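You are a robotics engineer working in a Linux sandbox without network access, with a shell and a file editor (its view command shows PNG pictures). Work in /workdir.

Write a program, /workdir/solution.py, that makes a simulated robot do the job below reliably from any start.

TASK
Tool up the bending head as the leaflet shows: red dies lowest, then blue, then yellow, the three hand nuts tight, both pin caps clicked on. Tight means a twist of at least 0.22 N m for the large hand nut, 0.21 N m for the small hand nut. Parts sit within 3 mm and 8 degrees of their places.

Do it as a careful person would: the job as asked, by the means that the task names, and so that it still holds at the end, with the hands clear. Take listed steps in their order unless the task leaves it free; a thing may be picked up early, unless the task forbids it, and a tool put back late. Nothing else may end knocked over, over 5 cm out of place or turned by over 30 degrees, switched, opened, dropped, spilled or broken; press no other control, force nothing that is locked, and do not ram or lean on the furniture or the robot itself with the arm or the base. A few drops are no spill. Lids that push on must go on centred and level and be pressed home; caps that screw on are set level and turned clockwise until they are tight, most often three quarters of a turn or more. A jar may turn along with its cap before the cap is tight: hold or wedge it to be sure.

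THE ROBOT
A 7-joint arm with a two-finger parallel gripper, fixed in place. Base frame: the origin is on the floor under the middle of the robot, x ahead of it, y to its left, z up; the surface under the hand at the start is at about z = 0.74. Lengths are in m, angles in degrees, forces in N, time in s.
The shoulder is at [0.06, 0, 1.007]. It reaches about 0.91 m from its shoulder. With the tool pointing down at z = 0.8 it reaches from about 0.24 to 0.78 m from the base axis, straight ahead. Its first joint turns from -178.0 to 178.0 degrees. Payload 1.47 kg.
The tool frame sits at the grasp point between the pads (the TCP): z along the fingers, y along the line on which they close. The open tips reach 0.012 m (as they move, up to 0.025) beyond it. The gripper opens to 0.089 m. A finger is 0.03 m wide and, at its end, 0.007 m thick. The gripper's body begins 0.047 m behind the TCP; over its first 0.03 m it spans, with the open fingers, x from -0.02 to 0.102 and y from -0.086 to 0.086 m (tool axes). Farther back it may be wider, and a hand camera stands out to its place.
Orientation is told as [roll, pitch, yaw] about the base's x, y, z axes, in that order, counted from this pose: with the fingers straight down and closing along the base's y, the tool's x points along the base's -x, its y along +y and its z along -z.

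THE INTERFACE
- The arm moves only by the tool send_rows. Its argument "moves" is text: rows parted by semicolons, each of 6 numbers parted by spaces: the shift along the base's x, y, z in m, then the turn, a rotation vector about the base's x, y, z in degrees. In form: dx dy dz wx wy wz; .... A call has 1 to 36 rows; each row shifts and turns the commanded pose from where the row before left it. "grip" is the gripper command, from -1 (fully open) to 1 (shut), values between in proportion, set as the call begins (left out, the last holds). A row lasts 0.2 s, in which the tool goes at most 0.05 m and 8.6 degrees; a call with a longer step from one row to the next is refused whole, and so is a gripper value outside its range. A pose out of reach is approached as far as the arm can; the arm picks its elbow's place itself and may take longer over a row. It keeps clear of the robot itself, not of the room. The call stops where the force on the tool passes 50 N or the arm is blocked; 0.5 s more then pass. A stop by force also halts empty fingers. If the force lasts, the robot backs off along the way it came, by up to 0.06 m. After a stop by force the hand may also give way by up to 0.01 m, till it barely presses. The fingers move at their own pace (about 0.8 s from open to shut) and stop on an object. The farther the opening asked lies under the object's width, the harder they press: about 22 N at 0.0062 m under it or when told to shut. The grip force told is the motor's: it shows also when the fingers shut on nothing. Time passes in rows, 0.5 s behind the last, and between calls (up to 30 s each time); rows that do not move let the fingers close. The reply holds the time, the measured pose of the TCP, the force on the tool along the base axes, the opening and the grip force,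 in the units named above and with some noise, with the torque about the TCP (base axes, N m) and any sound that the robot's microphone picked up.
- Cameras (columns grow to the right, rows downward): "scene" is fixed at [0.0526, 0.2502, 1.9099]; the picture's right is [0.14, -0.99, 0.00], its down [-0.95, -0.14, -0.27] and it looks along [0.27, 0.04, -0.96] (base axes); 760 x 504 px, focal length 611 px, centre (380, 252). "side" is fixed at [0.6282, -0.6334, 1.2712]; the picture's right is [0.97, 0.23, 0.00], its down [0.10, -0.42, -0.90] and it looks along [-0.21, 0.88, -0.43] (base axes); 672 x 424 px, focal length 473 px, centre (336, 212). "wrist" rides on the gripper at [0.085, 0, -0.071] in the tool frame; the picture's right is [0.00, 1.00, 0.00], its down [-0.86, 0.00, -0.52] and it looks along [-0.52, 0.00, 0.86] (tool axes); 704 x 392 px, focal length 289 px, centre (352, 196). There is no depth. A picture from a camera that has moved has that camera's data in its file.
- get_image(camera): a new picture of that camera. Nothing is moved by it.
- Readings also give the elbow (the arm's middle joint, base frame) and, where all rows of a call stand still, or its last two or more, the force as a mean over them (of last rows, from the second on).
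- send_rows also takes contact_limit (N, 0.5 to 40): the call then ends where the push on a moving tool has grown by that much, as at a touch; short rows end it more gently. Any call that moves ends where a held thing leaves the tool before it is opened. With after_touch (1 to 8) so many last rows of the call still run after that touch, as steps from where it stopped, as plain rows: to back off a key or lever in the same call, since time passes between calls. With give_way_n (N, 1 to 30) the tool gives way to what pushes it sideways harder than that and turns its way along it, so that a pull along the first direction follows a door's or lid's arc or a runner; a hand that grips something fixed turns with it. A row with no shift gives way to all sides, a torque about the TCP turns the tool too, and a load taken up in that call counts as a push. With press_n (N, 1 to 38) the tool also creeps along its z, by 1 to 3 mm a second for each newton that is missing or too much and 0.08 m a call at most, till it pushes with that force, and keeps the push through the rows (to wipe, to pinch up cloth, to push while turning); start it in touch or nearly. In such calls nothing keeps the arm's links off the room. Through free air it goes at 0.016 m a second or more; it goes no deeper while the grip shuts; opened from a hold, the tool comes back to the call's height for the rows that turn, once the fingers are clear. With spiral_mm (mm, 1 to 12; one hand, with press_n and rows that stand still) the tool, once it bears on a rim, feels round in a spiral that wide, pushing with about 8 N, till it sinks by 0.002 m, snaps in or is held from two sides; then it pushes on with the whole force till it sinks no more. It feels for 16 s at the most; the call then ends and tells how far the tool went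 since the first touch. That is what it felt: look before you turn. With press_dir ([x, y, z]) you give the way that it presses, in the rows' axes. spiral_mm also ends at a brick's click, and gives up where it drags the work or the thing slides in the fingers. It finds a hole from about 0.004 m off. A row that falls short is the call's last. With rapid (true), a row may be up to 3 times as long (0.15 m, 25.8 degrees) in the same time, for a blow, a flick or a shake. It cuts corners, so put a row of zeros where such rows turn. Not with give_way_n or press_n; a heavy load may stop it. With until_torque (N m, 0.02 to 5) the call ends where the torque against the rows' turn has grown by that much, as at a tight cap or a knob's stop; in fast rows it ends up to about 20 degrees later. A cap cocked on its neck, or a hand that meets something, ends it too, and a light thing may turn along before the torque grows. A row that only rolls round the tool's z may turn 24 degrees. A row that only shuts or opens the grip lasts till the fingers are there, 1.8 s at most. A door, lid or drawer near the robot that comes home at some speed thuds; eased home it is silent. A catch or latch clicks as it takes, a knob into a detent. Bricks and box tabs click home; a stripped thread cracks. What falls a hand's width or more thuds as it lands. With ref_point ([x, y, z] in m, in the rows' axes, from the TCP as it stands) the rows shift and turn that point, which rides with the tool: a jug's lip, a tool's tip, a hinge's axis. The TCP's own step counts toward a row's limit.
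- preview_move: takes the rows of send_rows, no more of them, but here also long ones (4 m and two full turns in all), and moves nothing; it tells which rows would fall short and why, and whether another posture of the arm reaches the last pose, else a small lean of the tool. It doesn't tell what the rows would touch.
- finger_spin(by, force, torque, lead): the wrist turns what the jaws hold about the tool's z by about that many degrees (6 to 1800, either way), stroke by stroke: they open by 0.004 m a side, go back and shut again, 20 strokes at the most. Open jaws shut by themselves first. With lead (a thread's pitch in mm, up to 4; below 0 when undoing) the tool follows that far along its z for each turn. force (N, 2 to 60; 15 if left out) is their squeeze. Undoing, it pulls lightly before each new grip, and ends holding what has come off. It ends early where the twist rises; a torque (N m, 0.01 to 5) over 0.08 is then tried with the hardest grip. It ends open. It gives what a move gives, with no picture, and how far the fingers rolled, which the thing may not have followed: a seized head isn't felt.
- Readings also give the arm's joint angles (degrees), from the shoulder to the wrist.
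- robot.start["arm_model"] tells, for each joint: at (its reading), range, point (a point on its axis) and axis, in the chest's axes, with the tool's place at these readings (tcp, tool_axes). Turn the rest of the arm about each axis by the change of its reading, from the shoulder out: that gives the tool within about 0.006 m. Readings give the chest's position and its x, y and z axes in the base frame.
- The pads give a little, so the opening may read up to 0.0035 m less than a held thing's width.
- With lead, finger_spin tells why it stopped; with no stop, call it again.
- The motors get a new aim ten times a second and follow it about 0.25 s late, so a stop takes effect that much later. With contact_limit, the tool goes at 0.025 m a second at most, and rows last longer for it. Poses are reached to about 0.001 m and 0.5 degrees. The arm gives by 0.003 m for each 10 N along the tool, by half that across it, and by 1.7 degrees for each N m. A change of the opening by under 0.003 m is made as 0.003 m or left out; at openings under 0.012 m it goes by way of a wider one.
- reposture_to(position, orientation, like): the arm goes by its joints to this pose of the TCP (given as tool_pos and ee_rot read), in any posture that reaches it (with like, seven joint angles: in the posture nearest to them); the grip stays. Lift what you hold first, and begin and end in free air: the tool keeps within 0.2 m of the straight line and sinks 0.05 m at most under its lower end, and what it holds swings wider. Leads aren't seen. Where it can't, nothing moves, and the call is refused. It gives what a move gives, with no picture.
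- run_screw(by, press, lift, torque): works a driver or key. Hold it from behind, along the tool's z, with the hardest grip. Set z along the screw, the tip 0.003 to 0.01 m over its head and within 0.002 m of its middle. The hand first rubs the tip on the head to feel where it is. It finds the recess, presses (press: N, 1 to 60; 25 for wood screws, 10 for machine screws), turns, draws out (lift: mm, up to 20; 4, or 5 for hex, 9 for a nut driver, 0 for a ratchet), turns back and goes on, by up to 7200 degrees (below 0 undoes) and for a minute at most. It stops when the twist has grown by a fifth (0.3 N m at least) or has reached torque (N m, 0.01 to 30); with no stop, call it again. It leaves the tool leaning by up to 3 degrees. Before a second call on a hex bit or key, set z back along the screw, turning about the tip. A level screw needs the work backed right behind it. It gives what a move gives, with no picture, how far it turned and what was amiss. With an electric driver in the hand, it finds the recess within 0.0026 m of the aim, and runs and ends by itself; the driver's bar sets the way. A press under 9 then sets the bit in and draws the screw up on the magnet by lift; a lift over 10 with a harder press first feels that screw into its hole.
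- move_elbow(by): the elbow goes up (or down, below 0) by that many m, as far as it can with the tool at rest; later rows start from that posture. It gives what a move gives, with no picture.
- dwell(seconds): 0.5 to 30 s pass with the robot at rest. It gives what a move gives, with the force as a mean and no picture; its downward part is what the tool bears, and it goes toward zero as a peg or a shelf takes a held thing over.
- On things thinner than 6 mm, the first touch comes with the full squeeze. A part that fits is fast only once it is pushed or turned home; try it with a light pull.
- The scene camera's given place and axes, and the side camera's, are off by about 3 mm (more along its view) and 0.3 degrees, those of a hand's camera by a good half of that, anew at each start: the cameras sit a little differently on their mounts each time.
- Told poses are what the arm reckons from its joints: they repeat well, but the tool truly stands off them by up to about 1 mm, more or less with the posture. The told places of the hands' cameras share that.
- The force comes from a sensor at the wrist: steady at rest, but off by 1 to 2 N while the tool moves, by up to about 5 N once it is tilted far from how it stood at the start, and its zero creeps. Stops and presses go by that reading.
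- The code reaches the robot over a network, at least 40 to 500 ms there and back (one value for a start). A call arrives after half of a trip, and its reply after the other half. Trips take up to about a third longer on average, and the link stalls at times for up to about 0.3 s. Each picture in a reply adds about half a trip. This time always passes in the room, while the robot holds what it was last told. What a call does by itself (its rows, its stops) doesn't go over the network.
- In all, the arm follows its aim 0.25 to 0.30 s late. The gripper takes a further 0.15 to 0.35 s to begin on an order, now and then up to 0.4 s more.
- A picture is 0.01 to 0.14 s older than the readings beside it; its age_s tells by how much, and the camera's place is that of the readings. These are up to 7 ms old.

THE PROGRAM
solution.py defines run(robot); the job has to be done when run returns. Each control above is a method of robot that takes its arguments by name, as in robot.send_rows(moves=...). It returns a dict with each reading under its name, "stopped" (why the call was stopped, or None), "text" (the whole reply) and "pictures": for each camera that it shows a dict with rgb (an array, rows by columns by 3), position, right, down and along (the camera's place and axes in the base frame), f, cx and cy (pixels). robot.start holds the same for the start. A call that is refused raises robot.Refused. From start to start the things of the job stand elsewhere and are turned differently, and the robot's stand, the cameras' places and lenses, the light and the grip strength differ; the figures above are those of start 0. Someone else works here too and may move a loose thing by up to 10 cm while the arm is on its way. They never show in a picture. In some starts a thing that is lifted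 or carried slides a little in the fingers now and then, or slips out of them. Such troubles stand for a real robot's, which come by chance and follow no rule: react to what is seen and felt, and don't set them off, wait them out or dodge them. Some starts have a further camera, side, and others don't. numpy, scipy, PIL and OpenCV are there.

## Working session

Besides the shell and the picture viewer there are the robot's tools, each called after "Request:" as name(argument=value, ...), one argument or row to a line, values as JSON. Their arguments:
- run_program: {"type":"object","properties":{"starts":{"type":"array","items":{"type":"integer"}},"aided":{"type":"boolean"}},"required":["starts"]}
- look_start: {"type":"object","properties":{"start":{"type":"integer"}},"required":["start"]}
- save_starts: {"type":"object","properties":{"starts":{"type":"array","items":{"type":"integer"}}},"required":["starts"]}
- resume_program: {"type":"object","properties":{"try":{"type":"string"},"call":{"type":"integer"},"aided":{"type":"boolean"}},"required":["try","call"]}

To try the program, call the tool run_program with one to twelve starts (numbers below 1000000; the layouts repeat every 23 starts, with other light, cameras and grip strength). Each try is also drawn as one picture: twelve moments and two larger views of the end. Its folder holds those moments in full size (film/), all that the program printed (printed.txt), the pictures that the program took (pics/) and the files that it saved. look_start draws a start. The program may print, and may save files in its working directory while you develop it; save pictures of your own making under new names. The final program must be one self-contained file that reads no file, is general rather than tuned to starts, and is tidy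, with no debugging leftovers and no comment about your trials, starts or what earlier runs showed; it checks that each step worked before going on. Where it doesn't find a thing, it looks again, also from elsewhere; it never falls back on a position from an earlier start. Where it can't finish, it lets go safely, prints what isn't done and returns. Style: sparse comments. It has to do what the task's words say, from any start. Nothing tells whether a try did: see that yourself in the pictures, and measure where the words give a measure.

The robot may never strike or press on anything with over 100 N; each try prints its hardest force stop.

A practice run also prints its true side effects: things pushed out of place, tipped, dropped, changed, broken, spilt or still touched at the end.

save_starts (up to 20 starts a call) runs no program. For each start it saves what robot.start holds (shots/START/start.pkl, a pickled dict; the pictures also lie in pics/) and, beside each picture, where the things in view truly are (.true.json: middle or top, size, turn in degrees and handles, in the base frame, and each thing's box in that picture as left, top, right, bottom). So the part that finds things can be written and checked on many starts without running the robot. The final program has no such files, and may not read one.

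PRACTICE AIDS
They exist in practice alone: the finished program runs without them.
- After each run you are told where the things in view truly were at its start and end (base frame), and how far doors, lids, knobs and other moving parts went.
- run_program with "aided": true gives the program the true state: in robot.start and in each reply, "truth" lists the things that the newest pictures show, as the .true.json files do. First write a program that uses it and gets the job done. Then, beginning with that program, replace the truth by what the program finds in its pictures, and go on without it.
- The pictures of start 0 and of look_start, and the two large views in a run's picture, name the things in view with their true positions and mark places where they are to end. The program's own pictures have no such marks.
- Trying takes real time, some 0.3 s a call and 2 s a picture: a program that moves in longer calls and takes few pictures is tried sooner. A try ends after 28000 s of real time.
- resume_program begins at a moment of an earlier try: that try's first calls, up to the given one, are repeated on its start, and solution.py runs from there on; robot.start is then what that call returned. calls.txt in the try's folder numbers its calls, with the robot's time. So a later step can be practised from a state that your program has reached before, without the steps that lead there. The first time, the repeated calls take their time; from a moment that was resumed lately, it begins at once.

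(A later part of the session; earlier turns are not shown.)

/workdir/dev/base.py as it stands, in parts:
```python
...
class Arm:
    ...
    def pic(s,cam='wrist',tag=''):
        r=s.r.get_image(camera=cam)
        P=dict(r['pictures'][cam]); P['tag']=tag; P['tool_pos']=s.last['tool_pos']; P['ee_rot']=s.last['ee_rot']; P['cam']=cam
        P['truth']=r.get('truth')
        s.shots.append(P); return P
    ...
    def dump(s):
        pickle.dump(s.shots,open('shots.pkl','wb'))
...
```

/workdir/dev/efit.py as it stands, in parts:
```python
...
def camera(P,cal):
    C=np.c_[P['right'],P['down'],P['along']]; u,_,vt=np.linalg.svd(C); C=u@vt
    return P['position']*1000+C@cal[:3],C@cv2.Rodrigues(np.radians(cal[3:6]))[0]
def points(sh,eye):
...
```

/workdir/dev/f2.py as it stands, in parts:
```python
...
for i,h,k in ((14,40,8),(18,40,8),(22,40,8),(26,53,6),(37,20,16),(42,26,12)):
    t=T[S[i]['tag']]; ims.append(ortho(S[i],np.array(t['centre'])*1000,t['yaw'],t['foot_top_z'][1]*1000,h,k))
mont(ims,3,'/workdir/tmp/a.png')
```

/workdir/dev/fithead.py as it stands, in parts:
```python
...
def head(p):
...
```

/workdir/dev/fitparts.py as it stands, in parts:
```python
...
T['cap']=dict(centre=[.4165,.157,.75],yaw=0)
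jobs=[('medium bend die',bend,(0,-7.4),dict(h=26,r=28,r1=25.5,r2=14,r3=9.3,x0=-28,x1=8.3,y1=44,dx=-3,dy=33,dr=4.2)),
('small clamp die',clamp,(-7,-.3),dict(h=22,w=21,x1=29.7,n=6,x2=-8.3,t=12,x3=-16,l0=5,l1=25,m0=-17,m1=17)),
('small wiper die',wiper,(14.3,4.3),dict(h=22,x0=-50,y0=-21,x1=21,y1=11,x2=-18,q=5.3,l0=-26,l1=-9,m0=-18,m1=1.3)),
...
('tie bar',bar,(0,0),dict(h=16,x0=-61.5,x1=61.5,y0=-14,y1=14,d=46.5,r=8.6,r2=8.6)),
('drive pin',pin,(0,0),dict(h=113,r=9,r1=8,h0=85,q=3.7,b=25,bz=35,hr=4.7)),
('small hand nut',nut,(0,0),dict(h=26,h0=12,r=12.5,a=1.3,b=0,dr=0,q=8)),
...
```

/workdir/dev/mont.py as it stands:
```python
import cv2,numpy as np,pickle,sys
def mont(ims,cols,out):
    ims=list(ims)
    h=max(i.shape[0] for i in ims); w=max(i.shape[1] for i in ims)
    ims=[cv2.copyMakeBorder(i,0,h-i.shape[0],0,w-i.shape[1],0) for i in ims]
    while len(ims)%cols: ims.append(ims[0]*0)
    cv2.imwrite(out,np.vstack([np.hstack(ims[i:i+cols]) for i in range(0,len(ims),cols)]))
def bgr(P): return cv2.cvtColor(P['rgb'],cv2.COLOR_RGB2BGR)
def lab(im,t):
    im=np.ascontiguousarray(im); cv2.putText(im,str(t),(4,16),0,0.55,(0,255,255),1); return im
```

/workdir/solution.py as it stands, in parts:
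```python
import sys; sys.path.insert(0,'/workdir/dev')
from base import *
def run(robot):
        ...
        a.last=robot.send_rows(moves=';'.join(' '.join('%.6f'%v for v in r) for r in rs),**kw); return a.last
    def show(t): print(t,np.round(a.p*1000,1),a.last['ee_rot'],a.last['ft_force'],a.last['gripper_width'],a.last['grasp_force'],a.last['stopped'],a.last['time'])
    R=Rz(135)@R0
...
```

View /workdir/tmp/a.png

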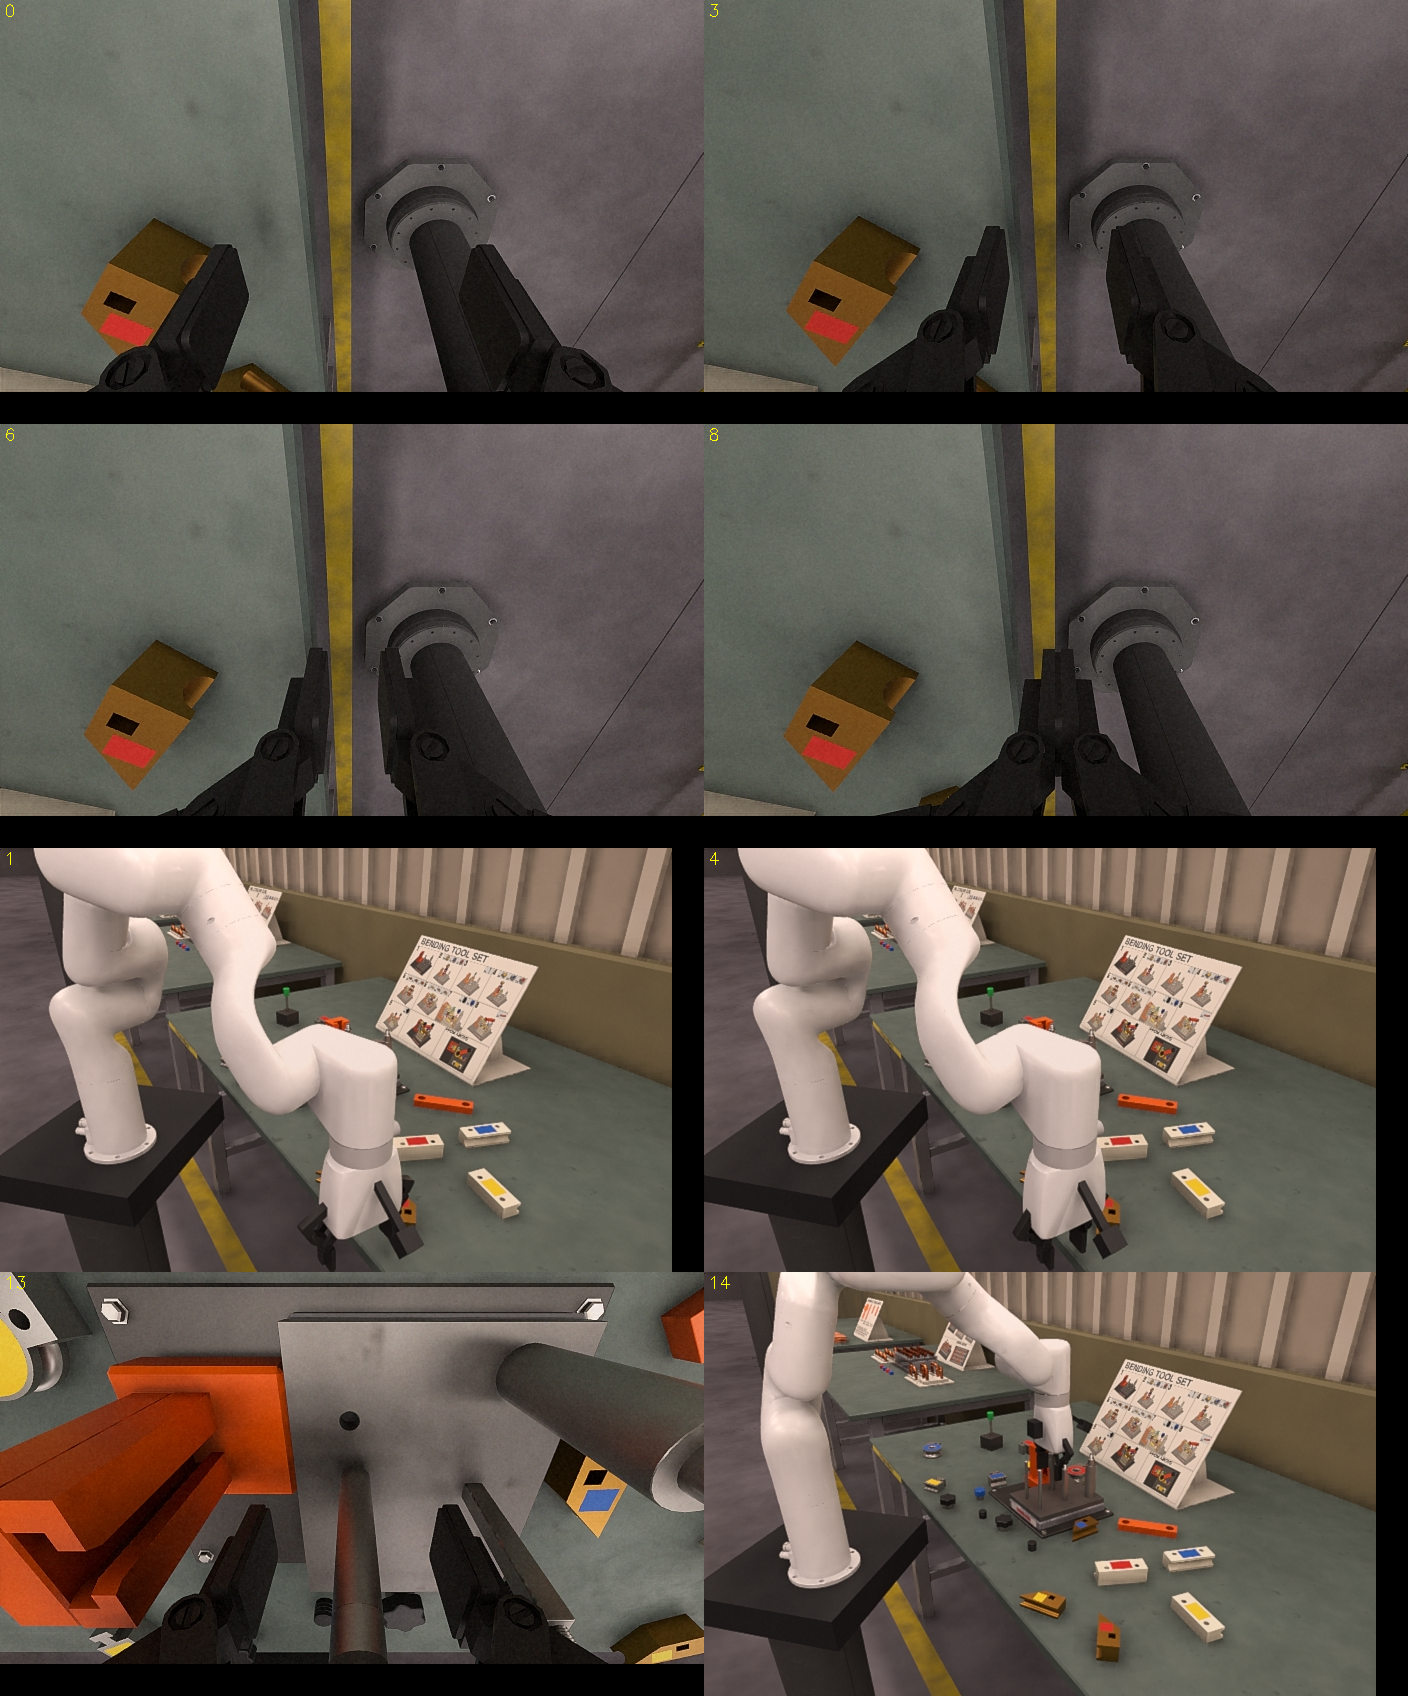

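```bash
cd /workdir; mkdir -p src; cat > src/a_geom.py <<'EOF'
"""Tools up the bending head. Lengths are in mm and angles in degrees; poses are 4x4 matrices."""
import cv2
import numpy as np
from scipy.spatial.transform import Rotation


# ---------------------------------------------------------------- poses

def shift(x=0.0, y=0.0, z=0.0):
    T = np.eye(4)
    T[:3, 3] = x, y, z
    return T


def turn(x=0.0, y=0.0, z=0.0):
    T = np.eye(4)
    T[:3, :3] = cv2.Rodrigues(np.radians([x, y, z], dtype=float))[0]
    return T


def flat(x, y, z, yaw):
    return shift(x, y, z) @ turn(z=yaw)


def down(heading):
    """The tool pointing down, its camera side toward the heading."""
    return turn(z=heading) @ turn(x=180)


def inv(T):
    return np.linalg.inv(T)


def apply(T, points):
    return np.asarray(points, float) @ T[:3, :3].T + T[:3, 3]


def rotvec(R):
    return Rotation.from_matrix(R[:3, :3]).as_rotvec(degrees=True)


def nudge(T, step):
    """Shift T and turn it about its own origin, both along the outer axes."""
    out = T.copy()
    out[:3, :3] = turn(*step[3:6])[:3, :3] @ T[:3, :3]
    out[:3, 3] += step[:3]
    return out


def between(A, B):
    """The step that nudges A onto B."""
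    return np.r_[B[:3, 3] - A[:3, 3], rotvec(B[:3, :3] @ A[:3, :3].T)]


def wrap(angle, period=360.0):
    return (angle + period / 2) % period - period / 2


def bearing(v):
    return np.degrees(np.arctan2(v[1], v[0]))


def yaw_of(T):
    return bearing(T[:2, 0])


def tilt_of(T):
    return np.degrees(np.arccos(np.clip(T[2, 2], -1, 1)))


def unit(v):
    return v / (np.linalg.norm(v, axis=-1, keepdims=True) + 1e-12)


def rect(x0, x1, y0, y1):
    return np.array([(x0, y0), (x1, y0), (x1, y1), (x0, y1)], float)


def arc(x, y, r, n=16, start=0, stop=360):
    a = np.radians(start + (stop - start) * (np.arange(n) + 0.5) / n)
    return np.c_[x + r * np.cos(a), y + r * np.sin(a)]


def raised(points, z):
    return np.c_[points, np.full(len(points), float(z))]


# ---------------------------------------------------------------- shapes

class Shape:
    """Edge samples to look for, colour probes, and convex solids that hide or obstruct."""

    def __init__(self):
        self.points, self.tangents = np.zeros((0, 3)), np.zeros((0, 3))
        self.radii = np.zeros(0)
        self.solids, self.corners, self.probes = [], [], []

    def add(self, points, tangents, radius=0.0):
        self.points = np.vstack([self.points, points])
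        self.tangents = np.vstack([self.tangents, np.broadcast_to(unit(tangents), points.shape)])
        self.radii = np.r_[self.radii, np.full(len(points), radius)]

    def line(self, a, b, pitch=3.0, radius=0.0):
        a, b = np.array(a, float), np.array(b, float)
        n = max(1, int(np.linalg.norm(b - a) / pitch - 0.5))
        self.add(a + (b - a) * np.linspace(0, 1, n + 2)[1:-1, None], b - a, radius)

    def outline(self, polygon, z, pitch=3.0, closed=True):
        p = raised(np.array(polygon, float), z)
        for a, b in zip(p if closed else p[:-1], np.roll(p, -1, 0)):
            self.line(a, b, pitch)

    def curve(self, polygon, z):
        p = raised(polygon, z)
        self.add(p, np.roll(p, -1, 0) - np.roll(p, 1, 0))

    def circle(self, x, y, r, z, n=16, start=0, stop=360):
        p = arc(0, 0, r, n, start, stop)
        self.add(raised(p + (x, y), z), raised(p[:, ::-1] * (-1, 1), 0))

    def uprights(self, polygon, z0, z1, pitch=6.0):
        for x, y in polygon:
            self.line((x, y, z0), (x, y, z1), pitch)

    def prism(self, polygon, z0, z1):
        p = np.array(polygon, float)
        n = unit((np.roll(p, -1, 0) - p)[:, ::-1] * (1, -1))
        self.solids.append((np.vstack([raised(n, 0), (0, 0, 1), (0, 0, -1)]), np.r_[(n * p).sum(1), z1, -z0]))
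        self.corners.append(np.vstack([raised(p, z0), raised(p, z1)]))

    def rod(self, x, y, r, z0, z1, pitch=None):
        """A cylinder; with a pitch, its two silhouette lines are looked for too."""
        self.prism(arc(x, y, r), z0, z1)
        if pitch:
            for side in (-r, r):
                self.line((x, y, z0), (x, y, z1), pitch, side)

    def probe(self, colour, points, z, present=True):
        self.probes.append((colour, raised(np.array(points, float), z), present))

    def label(self, colour, x0, x1, y0, y1, z):
        self.outline(rect(x0, x1, y0, y1), z, 2.5)
        self.probe(colour, np.vstack([rect(x0 + m, x1 - m, y0 + m, y1 - m) for m in (3, 7)]), z)

    def hides(self, points, eye):
        hidden = np.zeros(len(points), bool)
        for normals, offsets in self.solids:
            rate = (eye - points) @ normals.T
            room = offsets - 0.4 - points @ normals.T
            at = room / np.where(np.abs(rate) < 1e-9, 1e-9, rate)
            enter = np.where(rate <= -1e-9, at, 0).max(1)
            leave = np.where(rate > -1e-9, at, 1).min(1)
            hidden |= np.maximum(enter, 0) < np.minimum(leave, 1)
        return hidden

    def distance(self, points):
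        """A lower bound on how far each point lies outside the solids."""
        return np.min([(points @ normals.T - offsets).max(1) for normals, offsets in self.solids], 0)


PLATE, STACK, BAR_TOP = 40.0, 118.0, 134.0
SPINDLE, DRIVE_HOLE, SQUARE_POST, TIE_POST = (0, 0), (-3, 33), (64, -7), (75, 55)
PINS = (12, -75), (68, -75)
SLOT = (-66, 23)
STUD_TOP, SQUARE_TOP, PIN_TOP, SLOT_TOP = 145.0, 128.0, 133.5, 121.0
THICKNESS = {"red": 30.0, "blue": 26.0, "yellow": 22.0}


def head_shape():
    """Origin under the spindle, x toward the square post, y toward the leaflet."""
    s = Shape()
    for box, z in ((rect(-128, 123.2, -103.3, 88.3), 8.5), (rect(-31.9, 101.7, -95.7, 75.7), PLATE),
                   (rect(-111.9, -32.4, -12.2, 58.1), 37.4)):
        s.outline(box, z, 9)
        s.prism(box, 0, z)
    half = [(-101.6, 24), (-66.5, 24), (-66.5, 6.5), (-73.5, 6.5), (-73.5, 14.5), (-82.2, 14.5)]
    holder = np.array(half + [(x, -y) for x, y in half[::-1]]) + (0, 23)
    s.outline(holder, 120.5, 4)
    s.uprights(holder[[0, 1, 2, 9, 10, 11]], PLATE, 118, 8)
    for box in ((-101.6, -82.2, -1, 47), (-101.6, -66.5, 37.5, 47), (-101.6, -66.5, -1, 8.5),
                (-73.5, -66.5, 29.5, 47), (-73.5, -66.5, -1, 16.5)):
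        s.prism(rect(*box), 0, 120.5)
    s.rod(*SPINDLE, 7.95, PLATE, 131.5, 6)
    s.rod(*TIE_POST, 12.9, PLATE, 118.2, 6)
    s.circle(*TIE_POST, 12.9, 118.2, 24)
    s.rod(*TIE_POST, 7.95, STACK, 131.5)
    for post in (SPINDLE, TIE_POST):
        s.circle(*post, 7.95, 131.5)
        s.circle(*post, 4, 144.6)
        s.rod(*post, 4.2, 131, 144.6)
    square = rect(-4.7, 4.7, -4.7, 4.7) + SQUARE_POST
    s.uprights(square, PLATE, 116.8)
    s.prism(square, PLATE, 116.8)
    s.rod(*SQUARE_POST, 2.2, 116, 127.6)
    s.circle(*SQUARE_POST, 1.95, 127.6, 8)
    for pin in PINS:
        s.rod(*pin, 3.92, PLATE, 131.7, 6)
        s.circle(*pin, 2.5, 133.2, 8)
    s.circle(*DRIVE_HOLE, 4.85, PLATE)
    s.probe("orange", np.vstack([rect(-97, -87, 4, 42), rect(-96, -88, 16, 30)]), 120.5)
    s.probe("orange", rect(-55, -40, -6, 52), 37.4)
    s.probe("orange", np.vstack([rect(-110, -50, -85, -45), rect(10, 90, -50, 30)]), 24, False)
    return s


def bend_shape(colour):
    s, h = Shape(), THICKNESS[colour]
    s.circle(0, 0, 25.5, h, 48)
    s.circle(0, 0, 14, h, 28)
    s.circle(0, 0, 9.4, h, 12)
    s.circle(0, 0, 28, h, 30, 185, 425)
    s.outline([(8.1, 27), (8.1, 44.1), (-28, 44.1), (-28, 0)], h, 2, closed=False)
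    s.circle(*DRIVE_HOLE, 4.2, h)
    s.rod(0, 0, 28, 0, h)
    s.prism(rect(-28, 8, 0, 44), 0, h)
    s.probe(colour, arc(0, 0, 20, 12), h)
    s.probe(colour, arc(0, 0, 8, 6), h, False)
    return s


def clamp_shape(colour):
    s, h = Shape(), THICKNESS[colour]
    half = [(29.7, 20.85), (0, 20.85), (0, 5.9), (-8.3, 5.9), (-8.3, 11.85), (-15.95, 11.85)]
    s.outline(half + [(x, -y) for x, y in half[::-1]], h, 2)
    s.label(colour, 4.85, 24.9, -17, 17, h)
    for box in ((0, 30, -21, 21), (-9, 1, -6, 6), (-16, -8.3, -12, 12)):
        s.prism(rect(*box), 0, h)
    s.probe(colour, np.vstack([rect(0, 30, -10, 10), rect(10, 20, -22, 22)]), h, False)
    return s


def wiper_shape(colour):
    s, h = Shape(), THICKNESS[colour]
    body = [(-50, -21), (21, -21), (21, 11), (-18, 11)]
    s.outline(body, h)
    s.outline(rect(-5.25, 5.25, -5.25, 5.25), h, 2)
    s.label(colour, -26, -9, -18, 1, h)
    s.prism(body, 0, h)
    s.probe("brass", [(-36, -16), (-31, -12), (0, -15), (8, -11), (16, -16), (15, -3), (15, 6), (-12, 6)], h)
    return s


def pressure_shape(colour):
    s, h = Shape(), THICKNESS[colour]
    s.outline(rect(-44.9, 44.9, -11, 20.9), h, 4)
    for x in (-28, 28):
        s.circle(x, 0, 4.5, h)
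    s.label(colour, -19, 19, -7, 17, h)
    s.prism(rect(-45, 45, -11, 21), 0, h)
    s.probe(colour, np.vstack([rect(-25, 25, 9, 16), rect(-39, 39, -5, 15)]), h, False)
    return s


def bar_shape():
    s = Shape()
    s.outline(rect(-61.3, 61.3, -13.9, 13.9), 16, 4)
    for x in (-46.5, 46.5):
        s.circle(x, 0, 8.5, 16, 24)
    s.prism(rect(-61.5, 61.5, -14, 14), 0, 16)
    s.probe("orange", np.vstack([rect(-x, x, -8, 8) for x in (10, 22, 33)]), 16)
    return s


def drive_pin_shape():
    """Origin at the tip."""
    s = Shape()
    s.circle(0, 0, 8.7, 107.4, 24)
    s.circle(0, 0, 8.95, 86.5, 24)
    s.rod(0, 0, 8.95, 86.5, 106.5, 2.5)
    s.rod(0, 0, 3.96, 36, 86.5, 2.5)
    s.rod(0, 0, 3.96, 0, 36)
    s.probe("green", arc(0, 0, 4.5, 8), 108)
    return s


def stand_shape():
    s, box = Shape(), rect(-24.9, 24.9, -24.9, 24.9)
    s.outline(box, 40, 4)
    s.outline(box, 0, 4)
    s.uprights(box, 0, 40)
    s.prism(box, 0, 40)
    s.probe("dark", rect(-17, 17, -17, 17), 40)
    return s


def nut_shape(colour, radius, lobe, boss):
    s, a = Shape(), np.radians(np.arange(60) * 6 + 3)
    ring = np.c_[np.cos(a), np.sin(a)]
    s.curve(ring * (radius + lobe * np.cos(6 * a))[:, None], 26.5)
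    s.curve(ring * (radius + 0.8 + lobe * np.cos(6 * a))[:, None], 14.6)
    s.rod(0, 0, radius - lobe + 0.8, 14.6, 26.5)
    s.rod(0, 0, boss, 0, 14.6)
    s.probe(colour, arc(0, 0, radius - 4.5, 12), 26.5)
    return s


def cap_shape():
    s = Shape()
    s.circle(0, 0, 8.7, 20, 32)
    s.circle(0, 0, 8.8, 0.5, 24)
    s.rod(0, 0, 9, 0, 20, 2.5)
    s.probe("dark", arc(0, 0, 4.5, 8), 20)
    return s
EOF
cat > src/b_arm.py <<'EOF'


# ---------------------------------------------------------------- the arm

FULL_OPENING = 88.7
SHOULDER = np.array([60.0, 0.0, 1007.0])
LENS = shift(85, 0, -71) @ turn(y=-31.1) @ turn(z=90)


def tip_depth(opening):
    """How far the finger tips reach beyond the TCP."""
    return float(np.interp(opening, [0, 22, 33, 44, 56, 67, 78, 89], [24.5, 24.8, 24.4, 23.5, 21.8, 19.4, 16.2, 12.2]))


def finger_boxes(opening):
    """Corners of the boxes that make up both fingers, in the tool frame."""
    tip, face = tip_depth(opening), opening / 2
    slices = (0, 7, 0, 7), (17, 7, 0, 10.5), (38, 10.5, 0, 12), (44, 16, -1, 16), (52, 20, -4, 20), (72, 38, -10, 38)
    boxes = []
    for side in (-1, 1):
        for (z0, _, in0, out0), (z1, out1, in1, _) in zip(slices, slices[1:]):
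            boxes.append(np.array([(x, side * (face + y), tip - z) for x in (-15, 15)
                                   for y, z in ((in0, z0), (out0, z0), (in1, z1), (out1, z1))]))
    return boxes


class Kinematics:
    def __init__(self, start):
        model, chest = start["arm_model"], np.array(start["chest position"])
        self.zero, self.limits = np.array(model["at"]), np.array(model["range"])
        self.points, self.axes = (np.array(model["point"]) + chest) * 1000, unit(np.array(model["axis"]))
        self.tool = shift(*(np.array(model["tcp"]) + chest) * 1000)
        self.tool[:3, :3] = Rotation.from_matrix(np.array(model["tool_axes"]).T).as_matrix()

    def forward(self, joints):
        T, axes, points = np.eye(4), [], []
        for axis, point, angle in zip(self.axes, self.points, joints - self.zero):
            axes.append(T[:3, :3] @ axis)
            points.append(apply(T, point))
            T = T @ shift(*point) @ turn(*axis * angle) @ shift(*-point)
        return T @ self.tool, np.array(axes), np.array(points)

    def solve(self, T, roll_limit=160):
        """Joint angles with the elbow upright, or None if the pose is not comfortably in reach."""
        side = bearing(T[:3, 3] - 200 * T[:3, 2] - SHOULDER)
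        joints = np.array([side, 20, 0, 80, 0, 60, wrap(side - bearing(T[:2, 1]) - 90)])
        for _ in range(40):
            at, axes, points = self.forward(joints)
            error = between(at, T) * (1, 1, 1, 5, 5, 5)
            if np.abs(error).max() < 0.2:
                joints[6] = wrap(joints[6])
                return joints if joints[3] > 32 and abs(joints[6]) <= roll_limit else None
            J = np.vstack([np.radians(np.cross(axes, at[:3, 3] - points)).T, 5 * axes.T])
            J[:, 2] = 0
            step = J.T @ np.linalg.solve(J @ J.T + 0.01 * np.eye(6), error)
            joints = joints + step * min(1, 20 / np.abs(step).max())
            joints[:6] = np.clip(joints[:6], self.limits[:6, 0] + 4, self.limits[:6, 1] - 4)
        return None


class Arm:
    """Keeps track of the commanded pose, which the rows count from, beside the measured one."""

    def __init__(self, robot):
        self.robot, self.kinematics = robot, Kinematics(robot.start)
        self.read(robot.start)
        self.aim = self.pose

    def read(self, reply):
        self.reply = reply
        self.pose = shift(*np.array(reply["tool_pos"]) * 1000)
        self.pose[:3, :3] = (Rotation.from_euler("xyz", reply["ee_rot"], degrees=True).as_matrix()
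                             @ np.diag([-1.0, 1, -1]))
        self.opening = reply["gripper_width"] * 1000
        self.force = np.array(reply["ft_force"])
        self.joints = np.array(reply["joint angles"])
        return not reply["stopped"]

    def rows(self, steps, **options):
        text = ";".join(" ".join("%.6f" % v for v in np.r_[s[:3] / 1000, s[3:]]) for s in np.array(steps, float))
        return self.read(self.robot.send_rows(moves=text, **options))

    def follow(self, poses, **options):
        """One row to each pose; False if the call was stopped."""
        for i in range(0, len(poses), 36):
            path = [self.aim] + list(poses[i:i + 36])
            if not self.rows([between(a, b) for a, b in zip(path, path[1:])], **options):
                self.aim = self.stopped_on(path)
                return False
            self.aim = path[-1]
        return True

    def stopped_on(self, path):
        best = self.pose, 3.0
        for a, b in zip(path, path[1:]):
            step = between(a, b)
            share = (self.pose - a)[:3, 3] @ step[:3] / (step[:3] @ step[:3] + 1e-9)
            at = nudge(a, step * np.clip(share, 0, 1))
            gap = np.linalg.norm(between(at, self.pose))
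            if gap < best[1]:
                best = at, gap
        return best[0]

    def line(self, T, pace=30.0, **options):
        step = between(self.aim, T)
        n = int(np.ceil(max(np.linalg.norm(step[:3]) / pace, np.linalg.norm(step[3:]) / 7, 1)))
        return self.follow([nudge(self.aim, step * k / n) for k in range(1, n + 1)], **options)

    def feel(self, T, limit, pace=5.0):
        """Go toward T gently; False if something was touched on the way."""
        return self.line(T, pace, contact_limit=limit)

    def rise(self, dz, pace=30.0):
        return self.line(shift(z=dz) @ self.aim, pace)

    def jump(self, T, joints):
        angles = Rotation.from_matrix(T[:3, :3] @ np.diag([-1.0, 1, -1])).as_euler("xyz", degrees=True)
        done = self.read(self.robot.reposture_to(position=(T[:3, 3] / 1000).tolist(), orientation=angles.tolist(),
                                                 like=joints.tolist()))
        self.aim = T if done else self.pose
        return done

    def grip(self, opening):
        self.rows([np.zeros(6)], grip=float(np.clip(1 - 2 * opening / FULL_OPENING, -1, 1)))
EOF
cat > src/c_vision.py <<'EOF'


# ---------------------------------------------------------------- pictures

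class View:
    """A picture with its camera's pose (x right, y down, z along)."""

    def __init__(self, picture, tool=None, opening=None):
        self.rgb, self.f = picture["rgb"], picture["f"]
        self.centre = np.array([picture["cx"], picture["cy"]]) - 0.5
        self.pose = shift(*np.array(picture["position"]) * 1000)
        self.pose[:3, :3] = Rotation.from_matrix(np.c_[picture["right"], picture["down"], picture["along"]]).as_matrix()
        self.image = cv2.GaussianBlur(self.rgb.astype(np.float32), (0, 0), 0.6)
        self.tool = tool
        self.blocked = np.ones(self.rgb.shape[:2], np.uint8)
        self.blocked[3:-3, 3:-3] = 0
        if tool is not None:
            for box in finger_boxes(opening):
                hull = cv2.convexHull(self.pixels(apply(inv(LENS), box)).round().astype(np.int32))
                cv2.fillConvexPoly(self.blocked, hull, 1)
            self.blocked = cv2.dilate(self.blocked, np.ones((7, 7), np.uint8))

    def pixels(self, seen):
        return seen[..., :2] / np.maximum(seen[..., 2:], 1) * self.f + self.centre

    def project(self, points):
        return self.pixels(apply(inv(self.pose), points))

    def on_plane(self, pixel, z):
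        ray = self.pose[:3, :3] @ np.r_[(np.array(pixel) - self.centre) / self.f, 1]
        return self.pose[:3, 3] + ray * (z - self.pose[2, 3]) / min(ray[2], -1e-3)

    def open_at(self, pixels):
        u, v = np.clip(pixels.round(), 0, np.array(self.blocked.shape[::-1]) - 1).astype(int).T
        return self.blocked[v, u] == 0

    def samples(self, shape, T, others=()):
        """The shape's visible edge samples: points in its own frame, pixels, directions in the picture."""
        eye = apply(inv(T), self.pose[:3, 3])
        across = unit(raised((shape.points - eye)[:, 1::-1] * (-1, 1), 0))
        points = shape.points + across * shape.radii[:, None]
        pixels = self.project(apply(T, points))
        along = unit(self.project(apply(T, points + 0.1 * shape.tangents)) - pixels)
        seen = self.open_at(pixels) & ~shape.hides(points, eye)
        for other, at in others:
            seen &= ~other.hides(apply(inv(at) @ T, points), apply(inv(at), self.pose[:3, 3]))
        return points[seen], pixels[seen], along[seen]

    def edges(self, pixels, along, reach):
        """For each sample the likeliest edge across it: place, normal and strength."""
        normal = along[:, ::-1] * (-1, 1)
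        steps = np.arange(-reach - 1, reach + 1.01, 0.5)
        grid = pixels[:, None] + steps[:, None] * normal[:, None]
        profile = sum(cv2.remap(self.image, (grid + k * along[:, None]).astype(np.float32), None, cv2.INTER_CUBIC,
                                borderMode=cv2.BORDER_REPLICATE) for k in (-1, 0, 1)) / 3
        slope = np.linalg.norm(profile[:, 2:] - profile[:, :-2], axis=2)
        inner, steps = slope[:, 1:-1], steps[2:-2]
        merit = inner * ((inner >= slope[:, 2:]) & (inner >= slope[:, :-2])) * np.exp(-(steps / reach) ** 2)
        row, best = np.arange(len(pixels)), merit.argmax(1)
        a, b, c = (slope[row, best + k] for k in range(3))
        offset = steps[best] + np.clip(0.25 * (a - c) / np.minimum(a - 2 * b + c, -1e-6), -0.5, 0.5)
        return pixels + offset[:, None] * normal, normal, np.where(merit.max(1) > 0, b, 0)


def align(shape, T, views, freedom, reaches=(4, 3, 2, 1.5, 1.5), others=(), lens_freedom=None):
    """Fit the shape's pose to the edges in the views; freedom is the prior spread along the outer axes.

    Returns the pose, the share of samples that lie on an edge, and the step found for the camera's mount.
    """
    spread = np.maximum(np.r_[freedom, np.zeros(6) if lens_freedom is None else lens_freedom], 1e-9)
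    free, x, share = np.flatnonzero(spread > 1e-6), np.zeros(12), 0.0
    for reach in reaches:
        found = []
        for view in views:
            mounted = view.pose
            view.pose = mounted @ nudge(np.eye(4), x[6:])
            points, pixels, along = view.samples(shape, nudge(T, x), others)
            view.pose = mounted
            if len(points):
                found.append((view, points, *view.edges(pixels, along, reach)))
        if sum(len(f[1]) for f in found) < 12:
            return T, 0.0, np.zeros(6)
        strength = np.concatenate([f[4] for f in found])

        def misfit(x):
            pose, lens = nudge(T, x), nudge(np.eye(4), x[6:])
            return np.concatenate([((view.pixels(apply(inv(view.pose @ lens) @ pose, points)) - at) * normal).sum(1)
                                   for view, points, at, normal, _ in found])

        for _ in range(3):
            r = misfit(x)
            J = np.array([(misfit(x + 0.01 * np.eye(12)[k]) - r) / 0.01 for k in free]).T
            weight = np.clip((strength - 4) / 16, 0, 1) ** 2 / (1 + (r / max(0.3, reach / 4)) ** 2)
            prior = 1 / spread[free] ** 2
            x[free] -= np.linalg.solve(J.T * weight @ J + np.diag(prior), J.T * weight @ r + prior * x[free])
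        share = float(np.mean((np.abs(misfit(x)) < 0.8) & (strength > 5)))
    return nudge(T, x), share, x[6:]
EOF
cat > dev/dbg.py <<'EOF'
import cv2,numpy as np,pickle
def overlay(view,items,k=2,box=None):
    im=cv2.resize(cv2.cvtColor(view.rgb,cv2.COLOR_RGB2BGR),None,fx=k,fy=k,interpolation=cv2.INTER_CUBIC)
    for it in items:
        _,uv,d=view.samples(*it)
        for u,t in zip(uv,d):
            a=((u+.5-t*.6)*k-.5)*16;b=((u+.5+t*.6)*k-.5)*16
            cv2.line(im,tuple(a.astype(int)),tuple(b.astype(int)),(0,255,0),1,cv2.LINE_AA,4)
    if box is not None:
        x0,y0,x1,y1=(np.array(box)*k).astype(int); im=im[max(y0,0):y1,max(x0,0):x1]
    return im
EOF
cat > dev/exp1.py <<'EOF'

import sys; sys.path.insert(0,'/workdir/dev')
from dbg import *
np.set_printoptions(precision=2,suppress=True,linewidth=200)
class X:
    def __init__(s,robot):
        s.r=robot; s.a=Arm(robot); s.lens=nudge(np.eye(4),np.array([-0.61,-0.35,-1.83,.01,.01,-.06])); s.n=0
        s.head=flat(423.79,353.78,739.9,-45.09); s.hs=head_shape(); s.raw=[]
    def view(s,tag=''):
        r=s.r.get_image(camera='wrist'); P=r['pictures']['wrist']; s.truth=r.get('truth')
        s.raw.append((tag,P,s.a.pose,s.a.opening))
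        v=View(P,s.a.pose,s.a.opening); v.pose=v.pose@s.lens; return v
    def save(s,v,items,tag):
        cv2.imwrite('%03d_%s.jpg'%(s.n,tag),overlay(v,items,1.5)); s.n+=1
    def show(s,t):
        a=s.a; r=a.reply
        print('  ',t,'tcp',apply(inv(s.head),a.pose[:3,3]),'err',between(a.aim,a.pose),'F',a.force,'M',r['torque'],'w %.1f'%a.opening,r['grasp_force'],(r['stopped'] or '')[:60],[l for l in r['text'].split('\n')[12:] if not l.startswith(('stopped in','chest'))])
    def travel(s,T,top=975):
        a=s.a
        if a.aim[2,3]<top-1: a.rise(top-a.aim[2,3])
        U=shift(z=max(0,top-T[2,3]))@T
        q=a.kinematics.solve(U,172); assert q is not None,T
        a.jump(U,q); a.line(T)
    def pick(s,shape,T,grasps,width,tag,margin=14):
        a=s.a
        def cost(G):
            q=a.kinematics.solve(shift(z=60)@T@G,172); return 999 if q is None else abs(q[6])
        G=min(grasps,key=cost)
        a.grip(width+margin)
        s.travel(shift(z=60)@T@G)
        v=s.view(tag+' pre'); T2,sc,_=align(shape,T,[v],(5,5,0,0,0,5),(8,5,3,2,1.5,1.5)); s.save(v,[(shape,T2)],tag+'_pre')
        print(tag,'look',between(T,T2),sc); T=T2
        a.line(shift(z=30)@T@G); a.feel(T@G,6); s.show('down'); a.grip(0); s.show('shut')
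        H=inv(a.pose)@T
        H1=s.inhand(shape,H,tag+' table')
        a.rise(20,10); a.rows([np.zeros(6)]*3); s.show('lifted')
        return H1
    def inhand(s,shape,H,tag,fr=(2,2,2,3,3,3)):
        v=s.view(tag); T=s.a.pose@H
        T2,sc,_=align(shape,T,[v],fr,(8,5,3,2,1.5,1.5)); s.save(v,[(shape,T2)],tag.replace(' ','_'))
        H2=inv(s.a.pose)@T2; print('  ',tag,'in hand',between(H,H2),'%.2f'%sc); return H2
    def put(s,shape,H,seat,entry,floor,tag,width):
        a=s.a; goal=s.head@seat
        up=entry-seat[2,3]
        s.travel(shift(z=up+12)@goal@inv(H))
        H=s.inhand(shape,H,tag+' hover')
        end=goal@inv(H); print('   seated tcp',apply(inv(s.head),end[:3,3]))
        a.line(shift(z=up+3)@end); s.show('above')
        low=shift(z=max(-1.5,s.head[2,3]+floor-end[2,3]))@end
        ok=a.feel(low,8,3); s.show('in %s'%ok)
        print('   part at',between(goal,a.pose@H))
        H2=s.inhand(shape,H,tag+' low')
        a.grip(width+7); s.show('open'); a.feel(shift(z=max(30,s.head[2,3]+175-a.aim[2,3]))@a.aim,8); s.show('out')
        v=s.view(tag+' seated'); T2,sc,_=align(shape,goal,[v],(2,2,2,0,0,4),(8,5,3,2,1.5,1.5),[(s.hs,s.head)]); s.save(v,[(shape,T2),(s.hs,s.head,[(shape,T2)])],tag.replace(' ','_')+'_seated')
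        print('   SEATED',between(seat,inv(s.head)@T2),sc)
        return inv(s.head)@T2
def run(robot):
    x=X(robot); a=x.a
    TR={t['name']:t for t in robot.start['truth']}
    def tp(n,o):
        t=TR[n]; return flat(t['centre'][0]*1000,t['centre'][1]*1000,t['foot_top_z'][0]*1000,t['yaw'])@shift(*o)
    sizes=dict(red='large',blue='medium',yellow='small')
    try:
        z=40
        for c in sizes:
            h=THICKNESS[c]; sh=bend_shape(c)
            H=x.pick(sh,tp(sizes[c]+' bend die',(0,-7.5)),[shift(0,4,h-16+tip_depth(56))@down(90)],56,'bend '+c)
            last=x.put(sh,H,shift(0,0,z),STUD_TOP,101,'bend '+c,56); z+=h
        sh=drive_pin_shape()
        H=x.pick(sh,tp('drive pin',(0,0)),[shift(0,0,108-18+tip_depth(18))@down(k) for k in range(0,360,15)],18,'pin')
        a.rise(40)
        hd=bearing(inv(H)[:2,0])
        x.put(sh,H,last@shift(-3,33,22-86.5)@turn(z=90-hd),STACK,0,'pin',18)
        z=40
        for c in sizes:
            h=THICKNESS[c]; sh=clamp_shape(c)
            H=x.pick(sh,tp(sizes[c]+' clamp die',(-7,0)),[shift(18.8,0,h-15+tip_depth(42))@down(k) for k in (0,180)],42,'clamp '+c)
            x.put(sh,H,shift(-66,23,z),SLOT_TOP,77 if inv(H)[0,0]<0 else 101,'clamp '+c,42); z+=h
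    finally:
        pickle.dump(x.raw,open('raw.pkl','wb'))
EOF
cat src/a_geom.py src/b_arm.py src/c_vision.py dev/exp1.py > solution.py; python3 -c "
import solution as s,pickle,numpy as np
st=pickle.load(open('shots/0/start.pkl','rb'))
class R: start=st
a=s.Arm(R); v=s.View(st['pictures']['wrist']); print(np.round(s.between(s.LENS,s.inv(a.pose)@v.pose),2))
import time; t=time.time()
for r in (300,500,700,715,725,735): print(r,a.kinematics.solve(s.shift(60+r,0,775)@s.down(20)))
print(time.time()-t)
"
```

```text
[ 0.5   0.2  -0.1  -0.   -0.02  0.16]
300 [  0.03  -7.13   0.   163.5   -0.    23.64 -19.97]
500 [  0.02  22.99   0.   121.7    0.    35.31 -19.98]
700 [  0.01  61.27   0.    54.67   0.    64.05 -19.99]
715 [  0.01  67.83   0.    42.66   0.    69.51 -19.99]
725 None
735 None
0.0926659107208252
```

Request:
run_program(
  starts=[0],
  aided=true,
)

```text
start 0: the program crashed; ended at 99 s after 64 calls; force stops 0; side effects: none; picture: runs/006_start0/film.png
truly, at the start (base frame, m): large bend die middle [0.464, 0.505, 0.755], turned -35.0 degrees; medium bend die middle [0.013, 0.585, 0.753], turned 1.0 degrees; small bend die middle [0.346, 0.527, 0.751], turned -122.0 degrees; large clamp die middle [0.282, 0.664, 0.755], turned 48.0 degrees; medium clamp die middle [0.26, 0.432, 0.753], turned -52.0 degrees; small clamp die middle [0.12, 0.369, 0.751], turned -108.0 degrees; large wiper die middle [0.602, -0.074, 0.755], turned -85.0 degrees; medium wiper die middle [0.514, 0.233, 0.753], turned 47.0 degrees; small wiper die middle [0.487, -0.014, 0.751], turned -15.0 degrees; large pressure die middle [0.608, 0.095, 0.755], turned 20.0 degrees; medium pressure die middle [0.73, 0.168, 0.753], turned -155.0 degrees; small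 pressure die middle [0.736, 0.007, 0.751], turned -55.0 degrees; drive pin middle [0.165, 0.68, 0.799], turned 61.0 degrees; tie bar middle [0.651, 0.277, 0.748], turned -4.0 degrees; small hand nut middle [0.249, 0.339, 0.754], turned -64.0 degrees; large hand nut middle [0.189, 0.283, 0.754], turned -129.0 degrees
truly, at the end (base frame, m): large bend die middle [0.43, 0.358, 0.795], turned -51.0 degrees; medium bend die middle [0.43, 0.36, 0.823], turned -45.0 degrees; small bend die middle [0.43, 0.359, 0.847], turned -45.0 degrees; large clamp die middle [0.282, 0.664, 0.755], turned 48.0 degrees; medium clamp die middle [0.26, 0.432, 0.753], turned -52.0 degrees; small clamp die middle [0.12, 0.369, 0.751], turned -108.0 degrees; large wiper die middle [0.602, -0.074, 0.755], turned -85.0 degrees; medium wiper die middle [0.514, 0.233, 0.753], turned 47.0 degrees; small wiper die middle [0.487, -0.014, 0.751], turned -15.0 degrees; large pressure die middle [0.608, 0.095, 0.755], turned 20.0 degrees; medium pressure die middle [0.73, 0.168, 0.753], turned -155.0 degrees; small pressure die middle [0.736, 0.007, 0.751], turned -55.0 degrees; drive pin middle [0.165, 0.68, 0.799], turned 61.0 degrees; tie bar middle [0.651, 0.277, 0.748], turned -4.0 degrees; small hand nut middle [0.249, 0.339, 0.754], turned -64.0 degrees; large hand nut middle [0.189, 0.283, 0.754], turned -129.0 degrees
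5 -0.11 -0.2  -0.04] 0.86
   open tcp [  0.34   5.18 103.2 ] err [ 0.53  0.28  0.3   0.13 -0.12 -0.03] F [-0.1 -0.6  0.1] M [0.08, -0.02, 0.0] w 63.5 0.0  []
   out tcp [  0.27   4.26 174.5 ] err [-0.17 -0.32 -0.5   0.13 -0.12 -0.03] F [ 0.  -0.2 -0.3] M [0.03, 0.01, 0.0] w 63.5 0.1  []
   SEATED [0.05 0.08 0.44 0.   0.   0.03] 0.9937106918238994
bend yellow look [-1.38 -0.54  0.    0.    0.   -0.29] 1.0
   down tcp [-181.98   64.79   28.2 ] err [-0.44  0.11  0.3  -0.05 -0.08 -0.11] F [0. 0. 0.] M [0.0, 0.01, 0.01] w 70.5 0.1  []
   shut tcp [-182.05   65.14   28.7 ] err [-0.24  0.41  0.8   0.03 -0.14 -0.11] F [-1.1 -1.6  4.6] M [-0.04, 0.04, -0.03] w 55.5 22.1  []
   bend yellow table in hand [-0.48 -0.12 -0.13 -0.07 -0.12 -0.01] 0.99
   lifted tcp [-181.41   64.51   48.1 ] err [-0.24 -0.49  0.2   0.   -0.   -0.01] F [ 0.1 -0.1 -5. ] M [0.01, 0.04, -0.01] w 55.5 21.7  []
   bend yellow hover in hand [ 0.48 -0.98 -0.06  0.17 -0.09  0.05] 0.99
   seated tcp [  0.83   3.47 124.43]
   above tcp [  0.62   3.35 177.  ] err [-0.23  0.06  0.57 -0.07  0.22 -0.34] F [-0.2 -0.2 -4.2] M [0.01, -0.03, -0.01] w 55.5 21.9  []
   in True tcp [  0.91   3.63 124.8 ] err [ 0.17  0.06  1.87 -0.    0.15 -0.34] F [-0.7 -0.8  0.4] M [0.01, -0.03, 0.03] w 55.5 22.2  []
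   part at [ 0.08  0.07  0.38 -0.    0.15 -0.34]
   bend yellow low in hand [ 0.05  0.2   0.03 -0.1   0.   -0.03] 0.91
   open tcp [  0.84   3.28 125.  ] err [-0.13 -0.14  2.07 -0.    0.15 -0.34] F [-0.1 -0.1  0. ] M [0.02, -0.01, 0.0] w 63.5 0.0  []
   out tcp [  0.91   3.2  174.2 ] err [-0.13 -0.24 -0.8  -0.    0.15  0.16] F [ 0.  -0.1 -0.1] M [0.01, -0.01, 0.0] w 63.5 0.0  []
   SEATED [ 0.06 -0.28  0.24  0.    0.   -0.41] 1.0
Traceback (most recent call last):
  File "solution.py", line 594, in run
    H=x.pick(sh,tp('drive pin',(0,0)),[shift(0,0,108-18+tip_depth(18))@down(k) for k in range(0,360,15)],18,'pin')
  File "solution.py", line 554, in pick
    s.travel(shift(z=60)@T@G)
    ~~~~~~~~^^^^^^^^^^^^^^^^^
  File "solution.py", line 546, in travel
    q=a.kinematics.solve(U,172); assert q is not None,T
                                        ^^^^^^^^^^^^^
AssertionError: [[  0.24   0.97   0.   165.  ]
 [  0.97  -0.24  -0.   680.  ]
 [  0.     0.    -1.   919.75]
 [  0.     0.     0.     1.  ]]
```

```bash
cd /workdir; head -32 runs/006_start0/printed.txt | cut -c1-190; python3 -c "
import sys,glob; sys.path.insert(0,'dev')
from mont import *
F=sorted(glob.glob('runs/006_start0/0*.jpg'))
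mont([cv2.imread(f)[:,150:900] for f in F[:6]],3,'tmp/a.png')
"
```

```text
bend red look [-0.96 -0.32  0.    0.    0.    0.23] 1.0
   down tcp [-78.28 130.57  35.1 ] err [-0.02 -0.42 -0.8  -0.06 -0.08 -0.13] F [ 0.2 -0.2 -0.2] M [0.03, 0.03, 0.0] w 70.0 0.0  []
   shut tcp [-78.21 130.36  36.  ] err [-0.12 -0.62  0.1   0.02 -0.14 -0.13] F [ 1.1  0.5 -0.2] M [-0.03, 0.09, -0.03] w 55.5 22.0  []
   bend red table in hand [-0.29 -0.37 -0.28 -0.   -0.12  0.15] 1.00
   lifted tcp [-78.63 130.36  55.9 ] err [-0.42 -0.32  0.   -0.11 -0.16 -0.23] F [-0.3  0.2 -5.1] M [-0.07, -0.04, -0.01] w 55.5 22.5  []
   bend red hover in hand [-0.63  0.03  0.36  0.1  -0.03 -0.01] 1.00
   seated tcp [ 0.53  4.25 76.  ]
   above tcp [  0.48   3.91 184.3 ] err [-0.27 -0.21  0.3   0.18 -0.04 -0.12] F [ 0.1 -0.3 -5.3] M [0.01, 0.01, 0.0] w 55.5 21.9  []
   in True tcp [  0.69   3.84 100.2 ] err [-0.17 -0.41 -0.8   0.18 -0.04 -0.02] F [-0.2  0.1 -5.6] M [-0.05, -0.02, 0.0] w 55.5 21.6  []
   part at [-0.15 -0.29 24.19  0.18 -0.04 -0.02]
   bend red low in hand [ 0.03  0.05 -0.31 -0.01 -0.86  0.15] 0.87
   open tcp [  0.69   4.12 100.3 ] err [ 0.03 -0.21 -0.7   0.18 -0.04 -0.02] F [-0.3  0.1  0.1] M [-0.01, -0.04, 0.0] w 63.5 0.0  []
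   out tcp [  0.48   3.91 174.2 ] err [-0.27 -0.21 -0.8   0.18 -0.04 -0.02] F [ 0.2 -0.3 -0.1] M [0.05, 0.03, 0.0] w 63.5 0.1  []
   SEATED [-0.04 -0.25  0.05  0.    0.   -6.29] 0.9875
bend blue look [-0.3  -0.25  0.    0.    0.   -0.32] 0.9944444444444445
   down tcp [-451.15 -130.16   32.4 ] err [ 0.31  0.15  0.5  -0.    0.   -0.08] F [0.  0.1 0.1] M [-0.02, -0.01, 0.0] w 70.5 0.1  []
   shut tcp [-451.29 -130.58   32.4 ] err [-0.09 -0.05  0.5  -0.    0.   -0.18] F [ 1.4 -0.3  0.4] M [0.07, -0.04, -0.05] w 55.5 22.0  []
   bend blue table in hand [-0.06 -0.51 -0.04  0.01 -0.06  0.21] 1.00
   lifted tcp [-451.43 -131.01   52.2 ] err [-0.49 -0.25  0.3   0.   -0.1  -0.18] F [ 0.1 -0.1 -4.9] M [-0.02, -0.01, 0.0] w 55.5 21.9  []
   bend blue hover in hand [-0.62  0.24 -0.39  0.    0.04 -0.01] 0.99
   seated tcp [  0.16   4.61 101.87]
   above tcp [ -0.01   4.97 180.2 ] err [ 0.13  0.38  0.33  0.13 -0.12 -0.03] F [-0.1 -0.2 -4.9] M [-0.01, -0.01, 0.0] w 55.5 21.6  []
   in False tcp [  0.27   4.69 102.9 ] err [ 0.13 -0.02 -0.    0.06 -0.05 -0.03] F [ 0.   0.2 -4.8] M [-0.07, 0.0, 0.0] w 55.5 22.0 stopped in row 27: the force on the tool changed by as muc
   part at [ 0.16  0.02  1.02  0.06 -0.05 -0.03]
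   bend blue low in hand [-0.31 -0.33  0.55 -0.11 -0.2  -0.04] 0.86
   open tcp [  0.34   5.18 103.2 ] err [ 0.53  0.28  0.3   0.13 -0.12 -0.03] F [-0.1 -0.6  0.1] M [0.08, -0.02, 0.0] w 63.5 0.0  []
   out tcp [  0.27   4.26 174.5 ] err [-0.17 -0.32 -0.5   0.13 -0.12 -0.03] F [ 0.  -0.2 -0.3] M [0.03, 0.01, 0.0] w 63.5 0.1  []
   SEATED [0.05 0.08 0.44 0.   0.   0.03] 0.9937106918238994
bend yellow look [-1.38 -0.54  0.    0.    0.   -0.29] 1.0
   down tcp [-181.98   64.79   28.2 ] err [-0.44  0.11  0.3  -0.05 -0.08 -0.11] F [0. 0. 0.] M [0.0, 0.01, 0.01] w 70.5 0.1  []
   shut tcp [-182.05   65.14   28.7 ] err [-0.24  0.41  0.8   0.03 -0.14 -0.11] F [-1.1 -1.6  4.6] M [-0.04, 0.04, -0.03] w 55.5 22.1  []
   bend yellow table in hand [-0.48 -0.12 -0.13 -0.07 -0.12 -0.01] 0.99
```

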